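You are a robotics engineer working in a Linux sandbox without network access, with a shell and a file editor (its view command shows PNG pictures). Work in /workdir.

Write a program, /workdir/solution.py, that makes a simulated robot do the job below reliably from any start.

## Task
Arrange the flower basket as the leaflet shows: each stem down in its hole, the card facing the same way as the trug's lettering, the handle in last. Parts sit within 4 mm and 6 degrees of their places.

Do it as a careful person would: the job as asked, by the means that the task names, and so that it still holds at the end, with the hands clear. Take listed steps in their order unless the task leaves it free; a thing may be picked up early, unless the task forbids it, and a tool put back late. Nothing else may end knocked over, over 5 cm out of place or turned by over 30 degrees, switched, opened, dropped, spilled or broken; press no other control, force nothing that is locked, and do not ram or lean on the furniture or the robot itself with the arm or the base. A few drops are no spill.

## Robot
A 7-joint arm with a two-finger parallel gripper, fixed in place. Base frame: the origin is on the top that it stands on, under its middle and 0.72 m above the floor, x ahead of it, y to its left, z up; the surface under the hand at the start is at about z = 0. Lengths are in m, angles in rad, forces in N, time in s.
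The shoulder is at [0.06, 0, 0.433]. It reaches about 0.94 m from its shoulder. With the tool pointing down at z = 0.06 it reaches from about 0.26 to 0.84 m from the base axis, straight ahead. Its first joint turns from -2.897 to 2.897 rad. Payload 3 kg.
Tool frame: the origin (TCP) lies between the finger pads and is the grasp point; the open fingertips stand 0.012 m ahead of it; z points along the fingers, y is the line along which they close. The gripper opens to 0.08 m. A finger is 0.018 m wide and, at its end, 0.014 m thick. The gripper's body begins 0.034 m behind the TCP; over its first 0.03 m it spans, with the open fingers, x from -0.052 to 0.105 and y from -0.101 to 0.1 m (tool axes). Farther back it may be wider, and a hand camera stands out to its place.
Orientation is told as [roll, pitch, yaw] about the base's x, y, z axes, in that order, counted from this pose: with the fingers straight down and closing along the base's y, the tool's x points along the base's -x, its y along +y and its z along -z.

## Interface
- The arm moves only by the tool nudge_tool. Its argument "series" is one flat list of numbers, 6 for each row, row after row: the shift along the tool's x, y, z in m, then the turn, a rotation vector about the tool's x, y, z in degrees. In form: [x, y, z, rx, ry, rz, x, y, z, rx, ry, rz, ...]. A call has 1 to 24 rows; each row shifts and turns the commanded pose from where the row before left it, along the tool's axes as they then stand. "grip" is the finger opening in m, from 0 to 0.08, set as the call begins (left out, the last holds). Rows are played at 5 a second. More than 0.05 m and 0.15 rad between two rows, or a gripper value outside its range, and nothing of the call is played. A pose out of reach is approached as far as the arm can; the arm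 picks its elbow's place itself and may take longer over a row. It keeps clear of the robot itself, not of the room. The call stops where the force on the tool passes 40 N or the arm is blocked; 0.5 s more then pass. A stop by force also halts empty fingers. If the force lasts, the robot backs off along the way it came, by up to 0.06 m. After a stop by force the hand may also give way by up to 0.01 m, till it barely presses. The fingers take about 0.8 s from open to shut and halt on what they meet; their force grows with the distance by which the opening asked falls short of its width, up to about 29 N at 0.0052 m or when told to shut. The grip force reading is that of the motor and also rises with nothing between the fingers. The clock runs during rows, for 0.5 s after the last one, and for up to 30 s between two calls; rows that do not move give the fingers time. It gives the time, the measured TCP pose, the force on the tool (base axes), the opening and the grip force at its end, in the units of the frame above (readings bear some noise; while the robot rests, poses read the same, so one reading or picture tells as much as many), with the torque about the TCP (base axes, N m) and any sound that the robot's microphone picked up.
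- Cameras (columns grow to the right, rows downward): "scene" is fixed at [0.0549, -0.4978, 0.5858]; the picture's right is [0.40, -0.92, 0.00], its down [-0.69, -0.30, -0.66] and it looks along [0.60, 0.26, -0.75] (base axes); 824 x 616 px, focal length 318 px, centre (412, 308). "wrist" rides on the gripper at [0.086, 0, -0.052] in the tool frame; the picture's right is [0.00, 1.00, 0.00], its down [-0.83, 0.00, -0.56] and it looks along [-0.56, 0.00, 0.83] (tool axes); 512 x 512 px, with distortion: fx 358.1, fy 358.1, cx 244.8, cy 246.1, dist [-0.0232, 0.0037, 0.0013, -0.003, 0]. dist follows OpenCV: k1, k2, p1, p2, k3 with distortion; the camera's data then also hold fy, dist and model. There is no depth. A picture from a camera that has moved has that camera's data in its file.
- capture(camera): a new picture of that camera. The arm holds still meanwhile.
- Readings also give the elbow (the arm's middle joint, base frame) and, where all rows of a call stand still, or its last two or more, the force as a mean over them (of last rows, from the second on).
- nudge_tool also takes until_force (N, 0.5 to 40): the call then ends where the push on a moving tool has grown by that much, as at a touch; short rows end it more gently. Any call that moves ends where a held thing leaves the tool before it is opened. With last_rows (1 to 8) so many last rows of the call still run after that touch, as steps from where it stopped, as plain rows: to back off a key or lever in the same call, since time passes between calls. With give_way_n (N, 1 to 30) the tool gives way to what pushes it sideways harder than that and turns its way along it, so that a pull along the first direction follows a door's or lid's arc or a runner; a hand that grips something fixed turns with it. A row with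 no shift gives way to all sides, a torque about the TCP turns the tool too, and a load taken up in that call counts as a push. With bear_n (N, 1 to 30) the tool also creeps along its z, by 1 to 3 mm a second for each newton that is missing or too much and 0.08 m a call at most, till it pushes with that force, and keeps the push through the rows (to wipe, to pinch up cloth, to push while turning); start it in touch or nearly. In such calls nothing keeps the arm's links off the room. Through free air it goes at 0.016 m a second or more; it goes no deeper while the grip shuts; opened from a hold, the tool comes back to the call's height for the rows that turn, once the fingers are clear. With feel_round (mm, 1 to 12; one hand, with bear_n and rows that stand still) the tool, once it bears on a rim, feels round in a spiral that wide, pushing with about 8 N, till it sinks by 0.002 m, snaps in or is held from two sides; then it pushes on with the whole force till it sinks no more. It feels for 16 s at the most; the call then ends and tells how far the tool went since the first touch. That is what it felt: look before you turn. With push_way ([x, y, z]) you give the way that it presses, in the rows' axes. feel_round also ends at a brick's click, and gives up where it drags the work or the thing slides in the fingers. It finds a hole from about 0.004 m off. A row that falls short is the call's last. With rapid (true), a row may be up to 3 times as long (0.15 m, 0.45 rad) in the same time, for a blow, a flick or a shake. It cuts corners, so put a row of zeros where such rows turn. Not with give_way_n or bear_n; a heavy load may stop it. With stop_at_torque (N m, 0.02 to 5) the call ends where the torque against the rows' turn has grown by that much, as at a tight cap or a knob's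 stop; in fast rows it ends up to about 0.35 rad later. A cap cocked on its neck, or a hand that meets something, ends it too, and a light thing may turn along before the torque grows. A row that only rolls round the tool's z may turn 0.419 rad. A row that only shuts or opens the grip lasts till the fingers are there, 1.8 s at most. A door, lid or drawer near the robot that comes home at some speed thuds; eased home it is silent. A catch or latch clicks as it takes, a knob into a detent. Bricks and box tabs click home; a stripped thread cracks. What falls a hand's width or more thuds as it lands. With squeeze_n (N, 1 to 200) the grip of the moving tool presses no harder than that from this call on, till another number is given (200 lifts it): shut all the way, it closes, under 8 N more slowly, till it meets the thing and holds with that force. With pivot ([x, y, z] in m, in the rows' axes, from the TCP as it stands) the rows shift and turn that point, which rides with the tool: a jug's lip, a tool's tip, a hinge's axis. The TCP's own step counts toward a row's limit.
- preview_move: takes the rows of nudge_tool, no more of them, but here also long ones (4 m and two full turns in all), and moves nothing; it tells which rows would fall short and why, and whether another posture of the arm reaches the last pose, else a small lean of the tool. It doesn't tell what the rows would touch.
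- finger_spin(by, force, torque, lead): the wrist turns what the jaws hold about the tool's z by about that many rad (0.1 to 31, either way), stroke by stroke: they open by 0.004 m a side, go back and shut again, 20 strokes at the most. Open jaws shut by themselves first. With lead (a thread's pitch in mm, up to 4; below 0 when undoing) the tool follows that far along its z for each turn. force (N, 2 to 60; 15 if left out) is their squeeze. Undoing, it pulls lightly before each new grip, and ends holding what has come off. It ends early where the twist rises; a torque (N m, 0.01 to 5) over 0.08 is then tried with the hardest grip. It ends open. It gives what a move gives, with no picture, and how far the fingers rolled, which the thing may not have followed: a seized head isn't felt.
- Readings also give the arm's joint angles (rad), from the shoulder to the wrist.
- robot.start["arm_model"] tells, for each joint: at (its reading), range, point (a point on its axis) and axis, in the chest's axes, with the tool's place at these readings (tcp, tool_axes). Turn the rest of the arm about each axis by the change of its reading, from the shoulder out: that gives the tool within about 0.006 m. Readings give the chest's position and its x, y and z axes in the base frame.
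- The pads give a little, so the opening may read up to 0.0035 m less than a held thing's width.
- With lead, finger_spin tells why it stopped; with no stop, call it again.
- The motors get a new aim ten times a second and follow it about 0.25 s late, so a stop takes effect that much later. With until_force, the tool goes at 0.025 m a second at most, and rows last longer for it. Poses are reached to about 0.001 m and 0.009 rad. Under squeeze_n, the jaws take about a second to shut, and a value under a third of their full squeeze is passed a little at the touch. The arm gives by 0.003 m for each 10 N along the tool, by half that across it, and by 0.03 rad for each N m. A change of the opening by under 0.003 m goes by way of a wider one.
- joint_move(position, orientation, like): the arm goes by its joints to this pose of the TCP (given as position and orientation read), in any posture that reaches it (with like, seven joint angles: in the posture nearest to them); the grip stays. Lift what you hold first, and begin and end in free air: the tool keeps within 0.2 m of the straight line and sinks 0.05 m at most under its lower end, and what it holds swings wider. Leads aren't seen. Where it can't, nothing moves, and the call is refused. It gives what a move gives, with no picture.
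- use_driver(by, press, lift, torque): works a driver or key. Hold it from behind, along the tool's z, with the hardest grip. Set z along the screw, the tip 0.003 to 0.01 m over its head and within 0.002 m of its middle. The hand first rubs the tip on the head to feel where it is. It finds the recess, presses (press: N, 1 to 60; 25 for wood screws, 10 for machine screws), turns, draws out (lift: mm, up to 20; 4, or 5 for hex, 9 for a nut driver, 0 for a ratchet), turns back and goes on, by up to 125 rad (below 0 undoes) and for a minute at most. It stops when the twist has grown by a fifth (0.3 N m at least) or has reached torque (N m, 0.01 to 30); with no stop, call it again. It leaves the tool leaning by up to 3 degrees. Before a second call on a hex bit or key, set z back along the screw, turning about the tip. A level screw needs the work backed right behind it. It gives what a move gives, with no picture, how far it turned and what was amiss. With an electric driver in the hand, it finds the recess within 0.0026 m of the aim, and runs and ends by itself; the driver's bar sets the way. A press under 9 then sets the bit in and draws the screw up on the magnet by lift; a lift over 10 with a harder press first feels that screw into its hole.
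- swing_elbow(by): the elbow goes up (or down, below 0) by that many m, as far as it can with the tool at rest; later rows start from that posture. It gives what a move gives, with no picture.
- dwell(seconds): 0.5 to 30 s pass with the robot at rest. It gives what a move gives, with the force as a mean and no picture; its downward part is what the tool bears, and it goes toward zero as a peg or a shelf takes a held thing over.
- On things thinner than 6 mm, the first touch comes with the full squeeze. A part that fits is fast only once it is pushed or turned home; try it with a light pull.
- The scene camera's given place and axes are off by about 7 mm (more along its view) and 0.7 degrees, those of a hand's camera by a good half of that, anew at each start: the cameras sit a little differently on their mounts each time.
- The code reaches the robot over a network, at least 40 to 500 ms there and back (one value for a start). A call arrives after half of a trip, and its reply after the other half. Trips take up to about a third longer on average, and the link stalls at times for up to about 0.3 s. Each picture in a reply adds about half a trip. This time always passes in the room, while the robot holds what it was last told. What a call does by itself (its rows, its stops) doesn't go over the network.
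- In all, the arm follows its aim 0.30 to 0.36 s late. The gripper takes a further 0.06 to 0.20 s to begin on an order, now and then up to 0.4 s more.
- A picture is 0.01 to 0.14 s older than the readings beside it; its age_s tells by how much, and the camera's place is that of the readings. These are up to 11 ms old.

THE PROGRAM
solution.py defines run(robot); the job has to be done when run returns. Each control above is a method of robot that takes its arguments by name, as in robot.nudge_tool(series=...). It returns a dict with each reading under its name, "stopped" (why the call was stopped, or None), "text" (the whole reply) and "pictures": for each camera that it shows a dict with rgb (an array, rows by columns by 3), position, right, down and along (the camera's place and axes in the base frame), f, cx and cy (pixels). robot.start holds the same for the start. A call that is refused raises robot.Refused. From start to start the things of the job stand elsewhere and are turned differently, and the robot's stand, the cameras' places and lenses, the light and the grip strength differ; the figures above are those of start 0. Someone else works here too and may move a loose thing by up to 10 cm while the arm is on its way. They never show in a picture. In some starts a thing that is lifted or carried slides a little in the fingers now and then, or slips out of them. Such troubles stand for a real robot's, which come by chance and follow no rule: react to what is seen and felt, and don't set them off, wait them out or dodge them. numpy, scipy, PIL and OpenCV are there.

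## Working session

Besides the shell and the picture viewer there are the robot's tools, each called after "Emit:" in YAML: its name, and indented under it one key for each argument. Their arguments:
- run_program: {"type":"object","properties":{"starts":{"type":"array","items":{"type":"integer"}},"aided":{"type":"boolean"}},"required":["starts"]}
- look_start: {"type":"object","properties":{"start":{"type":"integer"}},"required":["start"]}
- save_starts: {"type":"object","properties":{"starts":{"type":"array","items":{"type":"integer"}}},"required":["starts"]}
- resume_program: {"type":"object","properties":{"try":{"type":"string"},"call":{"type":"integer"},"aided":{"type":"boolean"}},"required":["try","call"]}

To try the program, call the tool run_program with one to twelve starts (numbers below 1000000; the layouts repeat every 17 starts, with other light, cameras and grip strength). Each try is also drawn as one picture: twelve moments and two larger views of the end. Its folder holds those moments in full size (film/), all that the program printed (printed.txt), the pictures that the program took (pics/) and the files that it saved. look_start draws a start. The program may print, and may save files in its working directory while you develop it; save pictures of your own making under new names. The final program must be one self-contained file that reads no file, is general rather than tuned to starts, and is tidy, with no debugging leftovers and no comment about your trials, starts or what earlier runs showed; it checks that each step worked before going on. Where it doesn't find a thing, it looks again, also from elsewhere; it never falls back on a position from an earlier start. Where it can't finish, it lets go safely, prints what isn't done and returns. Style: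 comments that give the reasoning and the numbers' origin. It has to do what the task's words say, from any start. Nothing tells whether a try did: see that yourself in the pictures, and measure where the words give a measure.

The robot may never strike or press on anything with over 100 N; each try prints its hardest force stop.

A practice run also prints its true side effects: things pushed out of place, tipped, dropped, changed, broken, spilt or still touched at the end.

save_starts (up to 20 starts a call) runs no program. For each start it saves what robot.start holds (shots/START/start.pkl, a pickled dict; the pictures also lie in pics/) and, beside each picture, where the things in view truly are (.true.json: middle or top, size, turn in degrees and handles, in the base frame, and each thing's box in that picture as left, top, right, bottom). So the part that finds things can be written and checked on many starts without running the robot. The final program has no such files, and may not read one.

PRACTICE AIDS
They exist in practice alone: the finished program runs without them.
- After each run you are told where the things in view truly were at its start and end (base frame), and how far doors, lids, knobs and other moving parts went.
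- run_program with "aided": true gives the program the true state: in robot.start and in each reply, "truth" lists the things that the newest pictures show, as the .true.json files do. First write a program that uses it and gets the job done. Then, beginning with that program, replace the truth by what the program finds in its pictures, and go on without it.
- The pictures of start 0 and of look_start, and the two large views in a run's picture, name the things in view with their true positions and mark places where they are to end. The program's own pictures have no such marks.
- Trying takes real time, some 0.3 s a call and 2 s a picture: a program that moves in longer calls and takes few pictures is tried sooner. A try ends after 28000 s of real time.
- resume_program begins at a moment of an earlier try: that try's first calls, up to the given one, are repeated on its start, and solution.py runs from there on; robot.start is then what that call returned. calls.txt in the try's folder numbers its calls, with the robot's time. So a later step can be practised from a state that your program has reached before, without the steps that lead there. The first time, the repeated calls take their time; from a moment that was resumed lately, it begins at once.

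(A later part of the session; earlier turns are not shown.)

```bash
cd /workdir; cat parts/30_arm.py
```

```text
# ---------------------------------------------------------------------------------------------
# The arm: its kinematics, ways between poses, and the calls that move it.
# ---------------------------------------------------------------------------------------------

OPEN = 0.08
FULL, GENTLE = 200, 4  # squeezes: all that the motor gives (29 N), and some 100 times a flower's weight
SWING_ROOMS = (0.025, 0.012)  # to leave round a long move: as a rule, and in a tight corner
# Straight moves from a pose: their length, the posture after them, and the poses at their ends.
Way = namedtuple("Way", "length joints stops")


class Chain:
    """Forward and inverse kinematics from the arm model that the robot gives."""

    SPARE = 0.06  # rad to keep from a joint's ends; the model is good to about 0.01 rad
    # The robot refuses joint moves with the elbow folded or the upper arm back farther than this.
    FOLDED, BACK = 2.7, -0.85

    def __init__(self, start):
        model = start["arm_model"]
        chest = pose(start["chest position"], np.transpose(start["chest axes"]))
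        self.rest = np.array(model["at"])
        self.low, self.high = np.transpose(model["range"])
        self.axes = unit(np.array(model["axis"]) @ chest[:3, :3].T)
        self.points = carry(chest, model["point"])
        self.tool = chest @ pose(model["tcp"], np.transpose(model["tool_axes"]))
        self.crosses = np.cross(np.eye(3), self.axes[:, None])
        # Balls round the links, each with the joint it rides on: upper arm, elbow, forearm,
        # wrist. The forearm's flat half and the wrist's cap lie on the right of the arm.
        shoulder, upper, elbow, wrist = self.points[1:5]
        left, along = self.axes[5], self.axes[4]
        self.links = [(2, rod((shoulder + upper) / 2, upper, 0.07)),
                      (3, rod(elbow - 0.05 * self.axes[3], elbow + 0.05 * self.axes[3], 0.07)),
                      (4, rod(wrist - 0.33 * along, wrist - 0.2 * along, 0.065)),
                      (4, rod(wrist - 0.2 * along - 0.05 * left, wrist - 0.08 * left, 0.045)),
                      (5, rod(wrist - 0.07 * left, wrist, 0.058))]

    def motions(self, joints):
        """How each link has moved from the model's posture: n x 7 poses."""
        angle = (joints - self.rest)[..., None, None]
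        rotation = np.eye(3) + np.sin(angle) * self.crosses \
            + (1 - np.cos(angle)) * (self.crosses @ self.crosses)
        result = pose(self.points - (rotation @ self.points[..., None])[..., 0], rotation)
        for joint in range(1, 7):
            result[:, joint] = result[:, joint - 1] @ result[:, joint]
        return result

    def forward(self, joints):
        return self.motions(joints)[:, 6] @ self.tool

    def link_balls(self, joints):
        moved = self.motions(joints)
        middles = np.concatenate([carry(moved[:, j], balls[:, :3]) for j, balls in self.links], 1)
        return middles, np.concatenate([balls[:, 3] for _, balls in self.links])

    def spare(self, joints):
        return np.minimum(joints - self.low, self.high - joints).min(-1)

    def strain(self, joints):
        """A cost that is low for postures with the elbow up and all joints off their ends."""
        near = np.maximum(0.45 - np.minimum(joints - self.low, self.high - joints), 0)
        return 6 * (near ** 2).sum(-1) + 0.12 * joints[..., 2] ** 2 + 0.04 * joints[..., 4] ** 2 \
            + 2 * np.maximum(0.7 - joints[..., 3], 0) + 2 * np.maximum(self.BACK - joints[..., 1], 0)

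    def solve(self, joints, tools, rounds, ease=0.0):
        """Damped least-squares steps toward the tool poses, and whether each got there. With
        ease the elbow also swings to less strain; without, it moves least, as the robot's does."""
        for _ in range(rounds):
            moved = self.motions(joints)
            now = moved[:, 6] @ self.tool
            axes = (moved[..., :3, :3] @ self.axes[..., None])[..., 0]
            points = (moved[..., :3, :3] @ self.points[..., None])[..., 0] + moved[..., :3, 3]
            # Turns count as the shift they cause 0.3 m away.
            columns = np.concatenate([np.cross(axes, now[:, None, :3, 3] - points), 0.3 * axes], -1)
            turn = turn_of(tools[:, :3, :3] @ np.swapaxes(now[:, :3, :3], 1, 2))
            error = np.concatenate([tools[:, :3, 3] - now[:, :3, 3], 0.3 * turn], -1)
            push = np.maximum(0.45 - (joints - self.low), 0) - np.maximum(0.45 - (self.high - joints), 0)
            wish = ease * (3 * push - joints * (0, 0, 0.12, 0, 0.04, 0, 0))
            rows = np.swapaxes(columns, 1, 2)
            damping = (2e-5 + 0.05 * (error ** 2).sum(-1))[:, None, None] * np.eye(6)
            wanted = error[..., None] - rows @ wish[..., None]
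            step = wish + (columns @ np.linalg.solve(rows @ columns + damping, wanted))[..., 0]
            step /= np.maximum(np.abs(step).max(-1, keepdims=True) / 0.5, 1)
            joints = np.clip(joints + step, self.low + self.SPARE, self.high - self.SPARE)
        length, angle = gap_between(self.forward(joints), tools)
        return joints, (length < 0.0015) & (angle < 0.01)

    def postures(self, tools, now):
        """Postures for each tool pose, from several first guesses: n x guesses x 7, and which hold."""
        shapes = np.array([(0, 0.2, 0, 2.2, 0, 0.8, 0), (0.6, 0.3, -0.7, 2.2, 1.2, 1.0, 0),
                           (-0.6, 0.3, 0.7, 2.2, -1.2, 1.0, 0), (0.9, 0.6, -1.2, 2.3, -1.3, 0.8, 0),
                           (-0.9, 0.6, 1.2, 2.3, 1.3, 0.8, 0)])
        wrist = carry(tools, (0.0, 0.0, -0.2)) - self.points[0]
        guess = np.tile(shapes, (len(tools), 1, 1))
        guess[..., 0] += np.arctan2(wrist[:, 1], wrist[:, 0])[:, None]
        guess = np.concatenate([guess, np.tile(now, (len(tools), 1, 1))], 1).reshape(-1, 7)
        goals = np.repeat(tools, len(shapes) + 1, 0)
        # The last joint starts at the roll that fits best, taken within its range.
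        left = np.swapaxes(self.forward(guess)[:, :3, :3], 1, 2) @ goals[:, :3, :3]
        roll = guess[:, 6] + np.arctan2(left[:, 1, 0] - left[:, 0, 1], left[:, 0, 0] + left[:, 1, 1])
        middle = (self.low[6] + self.high[6]) / 2
        guess[:, 6] = (roll - middle + np.pi) % (2 * np.pi) - np.pi + middle
        joints, _ = self.solve(np.clip(guess, self.low, self.high), goals, 22, ease=0.35)
        joints, good = self.solve(joints, goals, 5)
        return joints.reshape(len(tools), -1, 7), good.reshape(len(tools), -1)

    def track(self, joints, way):
        """The postures along a row of close poses, or None if the arm cannot follow it."""
        result, joints = [], joints[None]
        for tool in way:
            after, good = self.solve(joints, tool[None], 3)
            if not good[0] or np.abs(after - joints).max() > 0.45:
                return None
            joints = after
            result.append(joints[0])
        return np.array(result)


class Arm:
    """The robot, with its last readings and the pose that it was last told."""

    def __init__(self, robot):
        self.robot, self.chain = robot, Chain(robot.start)
        self.load = NO_BALLS  # what the hand holds, in the tool's axes
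        self.refused = np.zeros((0, 7))  # the postures between which the robot would not swing
        self.chance = np.random.default_rng(0)
        self._read(robot.start)
        self.aim, self.opening = self.tool, self.width

    def _read(self, reply):
        rotation = Rotation.from_euler("xyz", reply["orientation"]).as_matrix() @ TOOL_DOWN
        self.tool = pose(reply["position"], rotation)
        self.joints = np.array(reply["joint angles"])
        self.width, self.force = reply["grip_width"], np.array(reply["wrist_force"])
        self.stopped = reply["stopped"]

    # -- Calls ---------------------------------------------------------------------------------

    def _play(self, way, rest=1, **options):
        """Plays close poses as rows, then rests; tells whether the tool got there unhindered."""
        way = np.concatenate([way, np.repeat(way[-1:], rest, 0)])
        for first in range(0, len(way), 24):
            part = way[first:first + 24]
            steps = inverse(np.concatenate([self.aim[None], part[:-1]])) @ part
            rows = np.column_stack([steps[:, :3, 3], np.degrees(turn_of(steps[:, :3, :3]))])
            self._read(self.robot.nudge_tool(series=rows.round(6).ravel().tolist(), **options))
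            self.aim = part[-1]
            if self.stopped:
                break
        length, angle = gap_between(self.aim, self.tool)
        if self.stopped or length > 0.006 or angle > 0.04:
            self.aim = self.tool
            return False
        return True

    def line(self, *stops, step=0.035, **options):
        """Goes straight from stop to stop at step m a row (a row lasts 0.2 s)."""
        corners = [self.aim, *stops]
        turn = min(0.13, 4 * step)
        return self._play(np.concatenate([straight(a, b, step, turn)
                                          for a, b in zip(corners, corners[1:])]), **options)

    def shift(self, offset, **options):
        return self.line(shifted(self.aim, offset), **options)

    def trim(self, goal, point):
        """Brings the tool to goal, as judged at a point that rides with it. Joint friction leaves
        about 0.7 mm after any move, and a full correction overshoots, so it makes 70 % at a time."""
        for _ in range(4):
            at = carry(self.tool, point)
            shift, turn = carry(goal, point) - at, turn_of(goal[:3, :3] @ self.tool[:3, :3].T)
            if norm(shift * (1, 1, 0.5)) < 0.0004 and norm(turn) < 0.004:
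                break
            self.line(pose(at + 0.7 * shift, spin(0.7 * turn)) @ pose(-at) @ self.aim)

    def grip(self, opening, squeeze=FULL):
        """Sets the opening and waits for the fingers; returns the width that they then read."""
        self.opening = float(np.clip(opening, 0, OPEN))
        for _ in range(1 if squeeze == FULL else 5):  # they shut slowly for a gentle squeeze
            before = self.width
            self._play(self.aim[None], rest=0, grip=self.opening, squeeze_n=squeeze)
            if abs(self.width - before) < 0.001:
                break
        return self.width

    def swing(self, joints, tool):
        """Goes by the joints to a pose; tells whether it got there in the posture asked."""
        with warnings.catch_warnings(action="ignore"):  # at a pitch of 90 degrees any roll will do
            angles = Rotation.from_matrix(tool[:3, :3] @ TOOL_DOWN).as_euler("xyz")
        try:
            self._read(self.robot.joint_move(position=tool[:3, 3].tolist(),
                                             orientation=angles.tolist(), like=joints.tolist()))
        except self.robot.Refused:
            self.stopped = None
            self.refused = np.vstack([self.refused, self.joints, joints])
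            return False
        arrived = not self.stopped and gap_between(tool, self.tool)[0] < 0.006
        self.aim = tool if arrived else self.tool
        return arrived

    # -- Ways ----------------------------------------------------------------------------------

    def body_gap(self, joints, obstacles):
        """What is left between the arm's links and the obstacles, beyond the room they need."""
        middles, radii = self.chain.link_balls(joints)
        others = Obstacles(shape for shape in obstacles.shapes if shape is not STAND)
        gap = (others.point_gap(middles) - radii).min(1) - ARM_ROOM
        # Only the forearm and the wrist can swing down to the stand.
        far = len(self.chain.links[0][1]) + len(self.chain.links[1][1])
        to_stand = (Obstacles([STAND]).point_gap(middles[:, far:]) - radii[far:]).min(1)
        return np.minimum(gap, to_stand)

    def shuns(self, joints):
        """Whether a posture is no good for a swing to begin or end in."""
        return joints[3] > Chain.FOLDED or joints[1] < Chain.BACK \
            or (np.abs(self.refused - joints).max(1) < 0.12).any()

    def _gaps(self, tools, joints, obstacles):
        hand = hand_boxes(max(self.opening, self.width))
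        return np.minimum.reduce([obstacles.hand_gap(tools, hand), self.body_gap(joints, obstacles),
                                  obstacles.load_gap(tools, self.load)])

    def _straight_way(self, joints, start, end, obstacles, room):
        """The posture after a straight move that keeps room from the obstacles, else None.
        Near an end that is itself closer than that, the move only has to come no closer."""
        way = np.concatenate([start[None], straight(start, end, 0.015, 0.08)])
        from_start, to_end = (norm(way[:, :3, 3] - each[:3, 3]) for each in (start, end))

        def keeps_off(gaps):
            need = np.minimum(min(gaps[0], 0.001) + 0.06 * from_start, min(gaps[-1], 0.001) + 0.06 * to_end)
            return (gaps >= np.minimum(need - 0.001, room)).all()

        if not keeps_off(obstacles.hand_gap(way, hand_boxes(max(self.opening, self.width)))) \
                or not keeps_off(obstacles.load_gap(way, self.load)):
            return None
        postures = self.chain.track(joints, way)
        return postures[-1] if postures is not None and keeps_off(self.body_gap(postures, obstacles)) else None

    def _swing_clear(self, start, end, obstacles, room):
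        count = int(np.abs(end - start).max() / (2 * room)) + 2  # a link's end goes up to 0.9 m a rad
        postures = np.linspace(start, end, count)
        return all(self._gaps(self.chain.forward(part), part, obstacles).min() > room
                   for part in (postures[len(postures) // 9::len(postures) // 4 + 1], postures))

    def _legs(self, start, end):
        """A swing as legs. The robot refuses one that strays 0.2 m from the line or dips 0.05 m,
        so those are split."""
        tools = self.chain.forward(np.linspace(start, end, 21))
        places = tools[:, :3, 3]
        if norm(places - np.linspace(places[0], places[-1], 21)).max() < 0.13 \
                and places[:, 2].min() > min(places[0, 2], places[-1, 2]) - 0.03:
            return [(end, tools[-1])]
        return self._legs(start, (start + end) / 2) + self._legs((start + end) / 2, end)

    def holding(self, width, load):
        """The arm as it would be with another opening and load, to plan with."""
        other = copy.copy(self)
        other.opening, other.width, other.load = width, width, load
        return other

    def exits(self, joints, tool, obstacles, room=SWING_ROOMS[0]):
        """Yields the Ways to free air that lie straight from a pose, nearest first. Up is tried
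        first, then back, then aslant."""
        inward = unit((self.chain.points[0] - tool[:3, 3]) * (1, 1, 0))
        inward *= np.clip(4 * norm((tool[:3, 3] - self.chain.points[0])[:2]) - 1.8, -0.4, 0.6)
        ways = unit([UP, UP - 0.4 * tool[:3, 2], UP + inward, -tool[:3, 2], *cone(0.6, 1.1, count=8)])
        hand = hand_boxes(max(self.opening, self.width))
        for length in (0.0, 0.07, 0.14, 0.22, 0.32):
            ends = shifted(tool, length * ways[:None if length else 1])
            ends = ends[np.minimum(obstacles.hand_gap(ends, hand), obstacles.load_gap(ends, self.load)) > room + 0.002]
            for end in ends:
                after = self._straight_way(joints, tool, end, obstacles, 0.008)
                if after is not None and self._gaps(end[None], after[None], obstacles)[0] > room + 0.002:
                    yield Way(length, after, [tool, end] if length else [tool])
                    break

    def lowest(self, tool):
        """The height of the lowest point of the hand and its load at a pose."""
        middles, halves, _ = hand_boxes(max(self.opening, self.width))
        return tool[2, 3] + min((middles @ tool[2, :3] - halves @ np.abs(tool[2, :3])).min(),
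                                (self.load[:, :3] @ tool[2, :3] - self.load[:, 3]).min(initial=0))

    def withdraw(self, obstacles, height=0.0):
        """Goes straight out to free air, and on up, if it can, till the hand is well over a height."""
        _, joints, stops = next(self.exits(self.joints, self.aim, obstacles), (0, self.joints, [self.aim]))
        end, lack = stops[-1], height + 0.04 - self.lowest(stops[-1])
        for rise in np.array([1, 0.6, 0.3] if lack > 0.005 and height else []) * lack:
            after = self._straight_way(joints, end, shifted(end, rise * UP), obstacles, 0.012)
            if after is not None and self.chain.strain(after) < self.chain.strain(joints) + 0.4 \
                    and self._gaps(shifted(end, rise * UP)[None], after[None], obstacles)[0] > 0.027:
                stops.append(shifted(end, rise * UP))
                break
        if len(stops) > 1:
            self.line(*stops[1:], step=0.025)

    def _branches(self, tree, other, obstacles, room):
        """Yields new Ways for a tree of them, roomiest first. Each goes on from the nearest one's
        end toward one of the other tree's ends, or toward a posture with the hand high."""
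        ends, theirs = (np.array([way.joints for way in each]) for each in (tree, other))
        aims = np.concatenate([each[self.chance.integers(len(each), size=16)] for each in (ends, theirs)])
        aims[::2, 1:6] = -0.1, 0, 2, 0, 1.2
        aims += self.chance.normal(0, 0.4, aims.shape)
        nearest = norm(aims[:, None] - ends).argmin(1)
        steps = np.clip(aims, self.chain.low + 0.2, self.chain.high - 0.2) - ends[nearest]
        steps *= self.chance.uniform(0.15, 0.7, (len(aims), 1)) / np.abs(steps).max(1, keepdims=True)
        tools = self.chain.forward(ends[nearest] + steps)
        gaps = self._gaps(tools, ends[nearest] + steps, obstacles)
        for index in cheapest(np.where(gaps > room, -gaps, np.inf))[:8]:
            length, joints, stops = tree[nearest[index]]
            after = self._straight_way(joints, stops[-1], tools[index], obstacles, room)
            if after is not None and self._gaps(tools[index][None], after[None], obstacles)[0] > room:
                yield Way(length + 0.2, after, stops + [tools[index]])

    def _meetings(self, trees, obstacles, room):
        """Yields pairs of Ways, one from each of two trees, with clear air between their ends. When
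        the first ones are used up, the trees grow toward each other by turns."""
        pairs = sorted(itertools.product(*trees), key=lambda pair: pair[0].length + pair[1].length)
        for side in (0, 1) * 15 * all(trees):
            yield from ((out, into) for out, into in pairs if self._swing_clear(out.joints, into.joints, obstacles, room))
            new, other = list(self._branches(trees[side], trees[1 - side], obstacles, room)), trees[1 - side]
            trees[side] += new
            pairs = [(way, meets)[::1 - 2 * side] for way in new[:4] for meets in sorted(
                other, key=lambda each: norm(each.joints - way.joints) + 2 * self.shuns(each.joints))[:2]]

    def route(self, joints, tool, obstacles, onward=(), strain=0.3):
        """Legs to a pose, each a posture and the pose to swing to, or None and the poses to go
        straight through; None if there is no way. Without a swing the arm picks its own posture,
        which must add no more than some strain, and serve for the onward poses too."""

        def serves(stops, room):
            after = self.joints
            for start, end in zip(stops, stops[1:]):
                after = self._straight_way(after, start, end, obstacles, room)
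                if after is None:
                    return False
            note("rows", after)
            return self.chain.strain(after) < self.chain.strain(joints) + strain \
                and self.follows(after, [tool, *onward], obstacles) is not None

        length, angle = gap_between(self.aim, tool)
        if length < 0.35 and angle < 1.7 and serves([self.aim, tool], 0.012):
            return [(None, [tool])]
        for room in SWING_ROOMS:
            trees = [list(self.exits(*each, obstacles, room)) for each in ((self.joints, self.aim), (joints, tool))]
            tries = 12
            for out, into in self._meetings(trees, obstacles, room):
                if not self.shuns(out.joints) and not self.shuns(into.joints):
                    legs = self._legs(out.joints, into.joints)[:-1] + [(into.joints, into.stops[-1])]
                    return [(None, out.stops[1:]), *legs, (None, into.stops[-2::-1])]
                count = int(np.abs(into.joints - out.joints).max() / 0.3) + 2
                stops = [*out.stops, *self.chain.forward(np.linspace(out.joints, into.joints, count))[1:-1], *into.stops[::-1]]
                tries -= 1
                if tries >= 0 and serves(stops, 0.008):
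                    return [(None, stops[1:])]
        return None

    def follows(self, joints, stops, obstacles):
        """The posture after going straight through some stops with the links clear, else None."""
        way = [stops[0][None]] + [straight(a, b, 0.02, 0.1) for a, b in zip(stops, stops[1:])]
        postures = self.chain.track(joints, np.concatenate(way))
        return postures[-1] if postures is not None and self.body_gap(postures, obstacles).min() > 0 else None

    def go(self, joints, stops, obstacles, attempts):
        """Goes to the first of some stops, in a posture from which it can follow the rest; tells
        whether it got there. The robot refuses a swing that comes near anything, itself too, by a
        measure of its own; another way is then sought. A stop ends the move."""
        for attempt in range(attempts):
            legs = self.route(joints, stops[0], obstacles, stops[1:], strain=0.3 + 0.5 * attempt)
            if legs is None:
                note("no route", self.joints, joints)
                if attempt:
                    break
                continue
            arrived = all(not to or self.line(*to) if posture is None else self.swing(posture, to) for posture, to in legs)
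            note("went", [len(to) if p is None else "S" for p, to in legs], arrived, self.joints)
            if arrived and self.follows(self.joints, stops, obstacles) is not None:
                return True
            if self.stopped:
                break
        return False

    def reachable(self, tools, obstacles, effort=0.1):
        """For each pose the best posture and its cost (infinite where there is none)."""
        joints, good = self.chain.postures(tools, self.joints)
        cost = self.chain.strain(joints) + effort * np.abs(joints - self.joints).max(-1)
        gap = np.full(good.shape, -1.0)
        gap[good] = self.body_gap(joints[good], obstacles)
        cost = np.where(gap > 0, cost + 20 * np.maximum(0.02 - gap, 0), np.inf)
        best = cost.argmin(1)
        return joints[np.arange(len(tools)), best], cost.min(1)

    def go_to_any(self, tools, costs, obstacles, height):
        """Goes to the cheapest of some poses that is clear, within reach and over a height, if
        there is one. It keeps over that height on the way too, unless it cannot rise to it."""
        wider = Obstacles(obstacles.shapes + [slab(height)])
        self.withdraw(obstacles, height)
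        on_the_way = wider if self.lowest(self.aim) > height + 0.03 else obstacles
        gap = np.minimum(wider.hand_gap(tools, hand_boxes(max(self.opening, self.width))),
                         wider.load_gap(tools, self.load))
        costs = np.where(gap > 0.015, costs + 10 * np.maximum(0.03 - gap, 0), np.inf)
        order = cheapest(costs)

        def choices():
            for first in range(0, min(len(order), 400), 80):
                batch = order[first:first + 80]
                joints, strain = self.reachable(tools[batch], wider)
                yield from ((joints[best], tools[batch[best]]) for best in cheapest(costs[batch] + strain)[:2])

        return any(self.go(joints, [tool], on_the_way, 2) for joints, tool in itertools.islice(choices(), 3))
```

```bash
cd /workdir; cat parts/80_world.py
```

```text
# ---------------------------------------------------------------------------------------------
# The world: finding the things, and keeping track of them.
# ---------------------------------------------------------------------------------------------

FLOWERS = (SUNFLOWER, DAISY, DAISY, RED_ROSE, RED_ROSE, PINK_ROSE, PINK_ROSE, LAVENDER, LAVENDER)
PARTS = (BRICK, HANDLE, CARD, *FLOWERS)
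CARRIERS = (TRUG, RACK, BOARD, BRICK)
HOMES = {HANDLE: (0, 0.07, BOARD_TOP), CARD: (0, 0.023, BOARD_TOP)}  # on the handle board
ARM_REACH = 1.0    # nothing farther from the base than this can be picked up
NEAR = 0.38        # a picture from within this shows a thing to about 1 mm


def note(*words):
    pass


def off_stand(places):
    return (norm(places) < ARM_REACH + 0.1) & (Obstacles([STAND]).point_gap(places) > 0)


class World:
    """What is known of the room and of the things in it, and the looking that finds it out."""

    def __init__(self, arm, eyes):
        self.arm, self.eyes = arm, eyes
        self.things, self.walls = [], Shape()
        self.held = None    # the thing in the hand, which is not among the others
        self.unseen = 0.27  # how high things not yet found may be: at first, the leaflet

    def all_of(self, *kinds):
        return [thing for thing in self.things if thing.kind in kinds]

    def one(self, kind):
        if not self.all_of(kind):
            raise Trouble(f"the {kind.name} was not found")
        return self.all_of(kind)[0]

    def obstacles(self, *without):
        return Obstacles([slab(0), self.walls] + self.screens(*without).shapes)

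    def vacant(self, *without):
        """A test for places that are over the table and in no known thing."""
        things, walls = self.screens(*without), Obstacles([self.walls])
        anchors = np.array([thing.anchor for thing in self.things if thing not in without])
        # The room's walls are drawn inward to be safe, so a thing may seem to be a little in one.
        return lambda places: (norm(places) < ARM_REACH) & (things.point_gap(places) > 0.003) \
            & (walls.point_gap(places * (1, 1, 0)) > -0.03) & (norm(places[:, None] - anchors).min(1) > 0.016)

    # -- Looking -------------------------------------------------------------------------------

    def screens(self, *without):
        """What may stand between the camera and a thing."""
        return Obstacles([STAND] + [thing.shape() for thing in self.things if thing not in without])

    def look(self, target, directions, costs, distances):
        return self.eyes.look(target, directions, costs, distances, self.obstacles(), self.unseen)

    def sweep(self, cells, views, distance):
        """Looks till the cells of GROUND have each been seen from so many directions."""
        spots = GROUND[::3, ::3][cells[::3, ::3]] + 0.015 * UP
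        spots = spots[(norm(spots) < ARM_REACH) & (Obstacles([STAND]).point_gap(spots) > 0.02)]
        nearness = np.exp(-0.5 * (norm(spots[:, None] - spots) / (0.22 * distance)) ** 2)
        hopeless, directions = np.zeros(len(spots), bool), cone(0, 0.25, 0.5, 0.7)

        def lacking():
            count, first = np.zeros(len(spots)), np.zeros((len(spots), 3))
            for picture in self.eyes.pictures:
                way = picture.eye - spots
                new = picture.shows(picture.pixels(spots)) & (norm(way) < 1.45 * distance) \
                    & (unit(way)[:, 2] > 0.6) & ((unit(way) * first).sum(1) < 0.95)
                first[new & (count == 0)] = unit(way)[new & (count == 0)]
                count += new
            return np.maximum(views - count, 0) * ~hopeless, first

        lack, first = lacking()
        while (nearness @ lack).max(initial=0) > 5:
            best = (nearness @ lack * (lack > 0)).argmax()
            costs = 0.8 * (1 - directions[:, 2]) + 2 * (directions @ first[best] > 0.9)
            costs += 3 * self.screens().hides(spots[best] + directions, spots[best][None])[:, 0]
            self.look(spots[best], directions, costs, distance * np.array([1, 1.15, 1.3]))
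            before, (lack, first) = lack, lacking()
            note("sweep", spots[best], before.sum(), lack.sum())
            if nearness[best] @ lack > 0.7 * nearness[best] @ before:
                hopeless |= nearness[best] > 0.4
                lack[hopeless] = 0

    def near_views(self, thing, count=2):
        """Pictures of a thing from near and from different sides; it takes those that are lacking."""
        middle, screens, points = thing.middle, self.screens(thing), thing.points
        probes = carry(thing.frame, np.concatenate([inner for _, inner, _ in thing.kind.marks])[::2])

        def awkward(directions):
            own = directions @ thing.frame[:3, :3]
            return own ** 2 @ thing.kind.end_on + 0.5 * (thing.kind is CARD) * own[:, 1] + 0.8 * (1 - directions[:, 2]) \
                + 4 * screens.hides(middle + 0.3 * directions, probes).mean(1)

        def repeated(directions, pictures):
            """A stem's slant shows only in views from different sides of it."""
            axis = thing.frame[:3, 2] * (thing.kind in FLOWERS)
            off_axis = np.eye(3) - 0.7 * np.outer(axis, axis)
            return sum((ramp(unit(directions @ off_axis) @ unit(off_axis @ (each.eye - middle)), 0.85, 0.12)
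                        for each in pictures), 0)

        directions, views = cone(0, 0.3, 0.55, 0.8, 1.0), []
        costs = awkward(directions)
        for picture in showing(self.eyes.pictures, middle, NEAR):
            direction = unit(picture.eye - middle)
            if awkward(direction[None]) < costs.min() + 0.5 and repeated(direction, views) < 0.5 \
                    and picture.shows(picture.pixels(points)).mean() > 0.9:
                views.append(picture)
        for _ in range(count - len(views)):
            picture = self.look(middle, directions, costs + 3 * repeated(directions, views), (0.26, 0.31, 0.37))
            views += [picture] if picture else []
        return views

    # -- Finding -------------------------------------------------------------------------------

    def fit(self, thing, pictures, doubts, reaches, pivot=None):
        """Fits a thing's outline, by default about its anchor, knowing what boxes may hide it."""
        boxes = Obstacles(Shape(other.shape().boxes) for other in self.things if other is not thing)
        pivot = pose(thing.kind.anchor[1]) if pivot is None else pivot
        return fit_outlines([Fit(thing, pictures, doubts, pivot, boxes)], reaches)[0]

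    def stances(self, kind, frame):
        """How a thing that is roughly at a frame may stand or lie: each a frame and its doubts."""
        (x, y, z), yaw = carry(frame, kind.anchor[1]), yaw_of(frame)
        if kind in FLOWERS and abs(frame[2, 2]) < 0.45:
            head, floors = carry(frame, np.mean(kind.drum[:2]) * UP), (0, BOARD_TOP)
            frames = [lying(kind, head, np.arctan2(frame[1, 2], frame[0, 2]), floor, tip_floor)
                      for floor in floors for tip_floor in floors + (None,) * (kind in ROSES)]
            return [(each, (0.0004, 0.01, 0.01, 0.15, 0.005, 0.01)) for each in frames
                    if abs(carry(each, kind.anchor[1])[2] - z) < 0.006 and abs(each - frame)[2, 3] < 0.009]
        if frame[2, 2] < 0.7:
            return []
        if kind in HOMES:
            x, y, z = carry(self.one(BOARD).frame, HOMES[kind])
            return [(flat_pose(x, y, yaw, z), (0.0005, 0.0005, 0.0002, 0.03, 0.03, 0.2))]
        if kind in FLOWERS:
            return [(flat_pose(x, y, yaw, BOARD_TOP), (0.005, 0.005, 0.0002, 0.03, 0.03, 0.01))]
        return [(flat_pose(x, y, yaw, z), FLAT) for z in (0, BOARD_TOP, TRUG_FLOOR)]

    def settle(self, thing, views):
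        """Sets a thing's frame to what fits some near pictures best: the frame that it has, or
        one that a search close by comes up with. Tells whether that fits well."""
        kind, before, vacant = thing.kind, thing.frame, self.vacant(thing)
        found = search(kind, views, lambda places: vacant(places) & (norm(places - thing.anchor) < 0.05))
        frames = [before] + [each.frame for _, each in found[:2]]
        frames = [frame if frame[:3, 0] @ before[:3, 0] > 0 else frame @ HALF_TURN for frame in frames]
        trials = []

        def attempt(frame, doubts, pivot, bonus):
            thing.frame = frame
            match = self.fit(thing, views, doubts, REACHES[2:] if kind.anchor[2] else REACHES, pivot)
            fit = score(kind, thing.frame, views)
            trials.append(((match.found - 0.3) * match.in_view + 0.2 * fit + bonus, match.found, fit, thing.frame))

        for frame in frames:
            attempt(frame, LOOSE, None, 0)
        # Two pictures fix a height or a tilt less well than a hole or the table does, so a
        # stance wins a tie.
        for frame in before, max(trials, key=lambda trial: trial[0])[-1]:
            for stance in self.stances(kind, frame):
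                attempt(*stance, np.eye(4), 0.08)
        _, found, fit, thing.frame = max(trials, key=lambda trial: trial[0])
        note("settle", thing, len(views), fit, found, np.round([t[0] for t in trials], 2))
        # Real things show over half of their outline; look-alikes in the prints under a third.
        return fit > 0.25 and found > 0.45

    def confirm(self, thing):
        """Looks at a thing from near, and sets its frame; tells whether it is there."""
        for _ in range(2):
            views, before = self.near_views(thing), Thing(thing.kind, thing.frame)
            good = len(views) > 1 and self.settle(thing, views)
            # The views were chosen for the first guess; if that was far off, choose again.
            if not good or norm(before.anchor - thing.anchor) < 0.03 and before.frame[:3, 2] @ thing.frame[:3, 2] > 0.8:
                break
        return good and (not thing.kind.writing or self.read(thing))

    def read(self, thing):
        """Settles which side of a thing its writing is on, looking at it squarely if need be."""
        directions = cone(0, 0.3, 0.55, 0.8, 1.0, 1.15)
        for side in (1, -1):
            if tell_front(thing, self.eyes.pictures):
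                return True
            hidden = self.screens(thing).hides(thing.anchor + directions, thing.anchor[None])[:, 0]
            self.look(thing.anchor, directions, 4 * (side * directions @ thing.frame[:3, 1] + hidden), (0.24, 0.3))
        return tell_front(thing, self.eyes.pictures)

    def missing(self):
        """The kinds of the basket's parts whose places are not known, one for each part."""
        known = Counter(thing.kind for thing in self.things + [self.held] if thing)
        return list((Counter(PARTS) - known).elements())

    def find(self, kind):
        """Searches the pictures so far for the missing things of a kind."""
        guesses = search(kind, self.eyes.pictures, self.vacant())
        note("guesses", kind.name, *[fit for fit, _ in guesses])
        for fit, guess in guesses[:5]:
            if kind in self.missing() and fit > 0.3 and self.vacant()(guess.anchor[None])[0] \
                    and self.confirm(guess) and self.vacant()(guess.anchor[None])[0]:
                self.things.append(guess)

    def around(self, points, margin):
        """The cells of GROUND within a margin of some points, and inside the room."""
        ground = GROUND + 0.015 * UP
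        near = np.min([norm(ground[..., :2] - point[:2]) for point in points], 0) < margin
        return near & (Obstacles([self.walls]).point_gap(ground) > -0.02)

    # -- The first survey ----------------------------------------------------------------------

    def survey(self):
        self._find_room()
        self._calibrate()
        self._find_parts()

    def _find_room(self):
        """From high up and from over the things only, finds the big things and the walls."""
        hand = carry(self.arm.tool, lattice((-0.06, 0.11), (-0.104, 0.104), 0))
        inside = np.concatenate([hand, 0.25 * heading(np.arange(12) * np.pi / 6)])
        ground = np.zeros(GROUND.shape[:2], bool)
        # The arm hides part of the table from the scene camera, so that looks again each round.
        for turn, margin in enumerate((3, 12, 24, 40)):
            scene = self.eyes.overview()
            ground |= coloured_ground(scene)
            self.walls = fence(np.concatenate([GROUND[ground], inside]))
            self.sweep(cv2.dilate(ground.astype(np.uint8), disc(margin)) > 0, 1, 0.48)
            if turn and self._place_big_things():
                corners = np.concatenate([thing.points for thing in self.things])
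                self.walls = room(self.one(LEAFLET).frame, corners, self.eyes.pictures + [scene])
                return
        raise Trouble("the trug, the boards and the leaflet were not all found")

    def _big_things(self, find, count, level):
        """The best few things that a search finds. If too few of them score over a level, it first
        looks at those parts of the likeliest ones that no picture shows."""
        pictures, found, directions = self.eyes.pictures, find(), cone(0, 0.25, 0.5, 0.7)
        if sum(fit > level for fit, _ in found) < count:
            for fit, thing in found[:count + 1]:
                marks = carry(thing.frame, np.concatenate([points for _, *both in thing.kind.marks for points in both]))
                unseen = marks[~np.any([each.shows(each.pixels(marks)) for each in pictures], 0)]
                if fit > 0.2 and len(unseen) > 1:
                    self.look(unseen.mean(0), directions, 0.8 * (1 - directions[:, 2]), (0.48, 0.55, 0.62))
            found = find()
        things = [thing for fit, thing in found[:count] if fit > level]
        for thing in things:
            self.fit(thing, showing(pictures, thing.anchor)[:5], FLAT, (0.015, 0.008, 0.004))
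        note("big", *things, *[fit for fit, _ in found])
        return things

    def _place_big_things(self):
        """Tells whether the trug, both boards and the leaflet are all found. Seen whole, each
        scores over 0.75; a blue tray next door scores up to 0.65 as a trug."""
        pictures, self.things = self.eyes.pictures, []
        self.things += self._big_things(lambda: search(TRUG, pictures, off_stand), 1, 0.72)
        boards = self._big_things(lambda: search(RACK, pictures, off_stand), 2, 0.6)
        self.things += [board for board in boards if tell_board(board, pictures) > 0.15]
        if not all(self.all_of(kind) for kind in (TRUG, RACK, BOARD)):
            return False
        others = np.array([thing.middle for thing in self.things] + [np.zeros(3)])
        self.things += self._big_things(lambda: search_leaflet(pictures, others), 1, 0.5)
        return bool(self.all_of(LEAFLET))

    def _calibrate(self):
        """The trug's sharp edges, seen from all round, show how the camera sits on the hand."""
        trug, board = self.one(TRUG), self.one(BOARD)
        # Till they are seen, the handle and the card are taken to stand in their blocks, where
        # they are most in the way. Of the rest, a lavender in the rack is highest.
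        self.things += [Thing(kind, board.frame @ pose(home)) for kind, home in HOMES.items()]
        self.unseen, directions = 0.16, cone(0, 0.25, 0.5, 0.75, 0.95)
        hidden = self.screens(trug).hides(trug.anchor + directions, trug.points).mean(1)
        for wish in unit([(0, -1, 1), (0, 0, 1), (0, 1, 1), (1, 0, 1.5), (-1, 0, 1.5)]):
            costs = 6 * (1 - directions @ trug.frame[:3, :3] @ wish) + 3 * hidden
            self.look(trug.anchor, directions, costs, (0.28, 0.34))
        match, = fit_outlines([Fit(trug, showing(self.eyes.pictures, trug.anchor), FLAT)], REACHES, self.eyes.wrist)
        note("calibrated", trug, match.found, self.eyes.wrist.error[:3, 3], turn_of(self.eyes.wrist.error[:3, :3]))
        if match.found < 0.4 or not self.read(trug):
            raise Trouble("the trug and its lettering could not be made out")

    def _find_parts(self):
        for board in self.all_of(RACK, BOARD):
            self.fit(board, showing(self.eyes.pictures, board.anchor)[:6], FLAT, REACHES[1:5])
        for thing in self.all_of(*HOMES):
            self.near_views(thing)
        self.fit(self.one(BOARD), showing(self.eyes.pictures, self.one(BOARD).anchor)[:6], FLAT, REACHES[3:])
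        for thing in self.all_of(*HOMES):
            if not self.confirm(thing):
                self.things.remove(thing)
        middles = [points for thing in self.all_of(TRUG, RACK) for points in (thing.points, thing.middle)]
        self._find_missing(np.vstack(middles), (0.13, 0.25, 0.45))
        self.fit(self.one(RACK), showing(self.eyes.pictures, self.one(RACK).anchor)[:6], FLAT, REACHES[3:])

    def _find_missing(self, points, margins):
        """Searches ever farther round some points till all the basket's parts are known."""
        for margin in margins:
            if not self.missing():
                break
            self.sweep(self.around(points, margin), 2, 0.36)
            for kind in dict.fromkeys(self.missing()):
                self.find(kind)
        self.unseen = 0.08

    # -- Keeping track -------------------------------------------------------------------------

    def riders(self, base):
        """The things that stand or lie on another."""
        half, back = base.kind.shape.boxes[0][1], inverse(base.frame)
        places = [(thing, carry(back, thing.frame[:3, 3])) for thing in self.things]
        return [thing for thing, at in places if at[2] > 0.005 and (np.abs(at[:2]) < half[:2]).all()]

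    def move(self, thing, frame):
        change = frame @ inverse(thing.frame)
        for each in [thing] + (self.riders(thing) if thing.kind in CARRIERS else []):
            each.frame = change @ each.frame

    def in_trug(self, thing):
        x, y, z = carry(inverse(self.one(TRUG).frame), thing.frame[:3, 3])
        return thing.upright and abs(x) < 0.1 and abs(y) < 0.03 and 0.005 < z < 0.06

    def present(self, thing, pictures):
        """Whether a thing's colour is at its place, as far as some pictures show that."""
        points, screens = carry(thing.frame, thing.kind.marks[0][1]), self.screens(thing)
        fits = []
        for picture in pictures:
            pixels = picture.pixels(points)
            pixels = pixels[picture.shows(pixels) & ~screens.hides(picture.eye[None], points)[0]]
            fits += list(sum(picture.sample(picture.mask(colour), pixels) for colour in thing.kind.anchor[0]))
        note("present", thing, len(fits), len(points), np.mean(fits or [0]))
        # A daisy's petals, the most open of all, cover about half of their ring.
        return len(fits) < len(points) / 2 or np.mean(fits) > 0.2

    def stays(self, thing, pictures):
        """Whether some pictures show a thing at its place, or too little to say otherwise. Its
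        frame takes up a small change."""
        if thing.kind in FLOWERS and self.in_trug(thing):
            return self.present(thing, pictures)  # its green stem does not show against the brick
        if thing.kind in CARRIERS:
            doubts, pivot = (0.001, 0.001, 1e-5, 1e-5, 1e-5, 0.015), np.eye(4)
        elif thing.upright:  # in a hole it can only lean and turn
            doubts, pivot = (0.0005, 0.0005, 0.0005, 0.02, 0.02, 0.05), np.eye(4)
        else:
            doubts = (0.002, 0.002, 0.0005, 0.01, 0.01, 0.04)
            pivot = inverse(thing.frame) @ pose(thing.anchor)
        seen = Thing(thing.kind, thing.frame)
        match, = fit_outlines([Fit(seen, pictures, doubts, pivot, self.screens(thing))], REACHES[2:])
        change = norm(seen.points - thing.points).max()
        note("stays", thing, seen, len(pictures), *match, change)
        if match.found > 0.4 and change < 0.008:
            self.move(thing, seen.frame)
        # Where a thing has gone, under 12 % of its outline finds an edge by chance. In the full
        # basket an outline is hard to follow, and little can move there.
        return match.found > 0.17 and change < 0.008 or match.in_view < 0.15 \
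            or self.in_trug(thing) and thing.kind is CARD and self.present(thing, pictures)

    def follow(self, thing):
        """Finds a trug or a board that has been pushed, and takes along what is on it."""
        found = search(thing.kind, self.eyes.pictures, lambda at: (norm(at - thing.anchor) < 0.16) & off_stand(at))
        for fit, guess in found[:1]:
            if guess.frame[:3, 0] @ thing.frame[:3, 0] < 0:
                guess.frame = guess.frame @ HALF_TURN
            self.move(thing, guess.frame)
            guess.frame = thing.frame
            fit_outlines([Fit(guess, showing(self.eyes.pictures, guess.anchor)[:5], FLAT)], REACHES)
            note("follow", thing, guess, fit)
            self.move(thing, guess.frame)

    def review(self, place):
        """Looks afresh round a place where something was amiss, and finds what has moved or fallen."""
        self.eyes.pictures.clear()
        self.unseen = 0.22  # the handle's height
        self.sweep(self.around(place[None], 0.16), 2, 0.38)
        for thing in sorted(self.things, key=lambda each: CARRIERS.index(each.kind) if each.kind in CARRIERS else 9):
            views = showing(self.eyes.pictures, thing.anchor, 0.55)[:4]
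            if thing.kind is not LEAFLET and norm((thing.middle - place)[:2]) < 0.25 and len(views) > 1 \
                    and not self.stays(thing, views) \
                    and not (self.in_trug(thing) and self.stays(thing, self.near_views(thing))):
                if thing.kind in PARTS:
                    self.things.remove(thing)
                else:
                    self.follow(thing)
        self.unseen = 0.22 if HANDLE in self.missing() else 0.16
        self._find_missing(place[None], (0.16, 0.3, 0.5))
```

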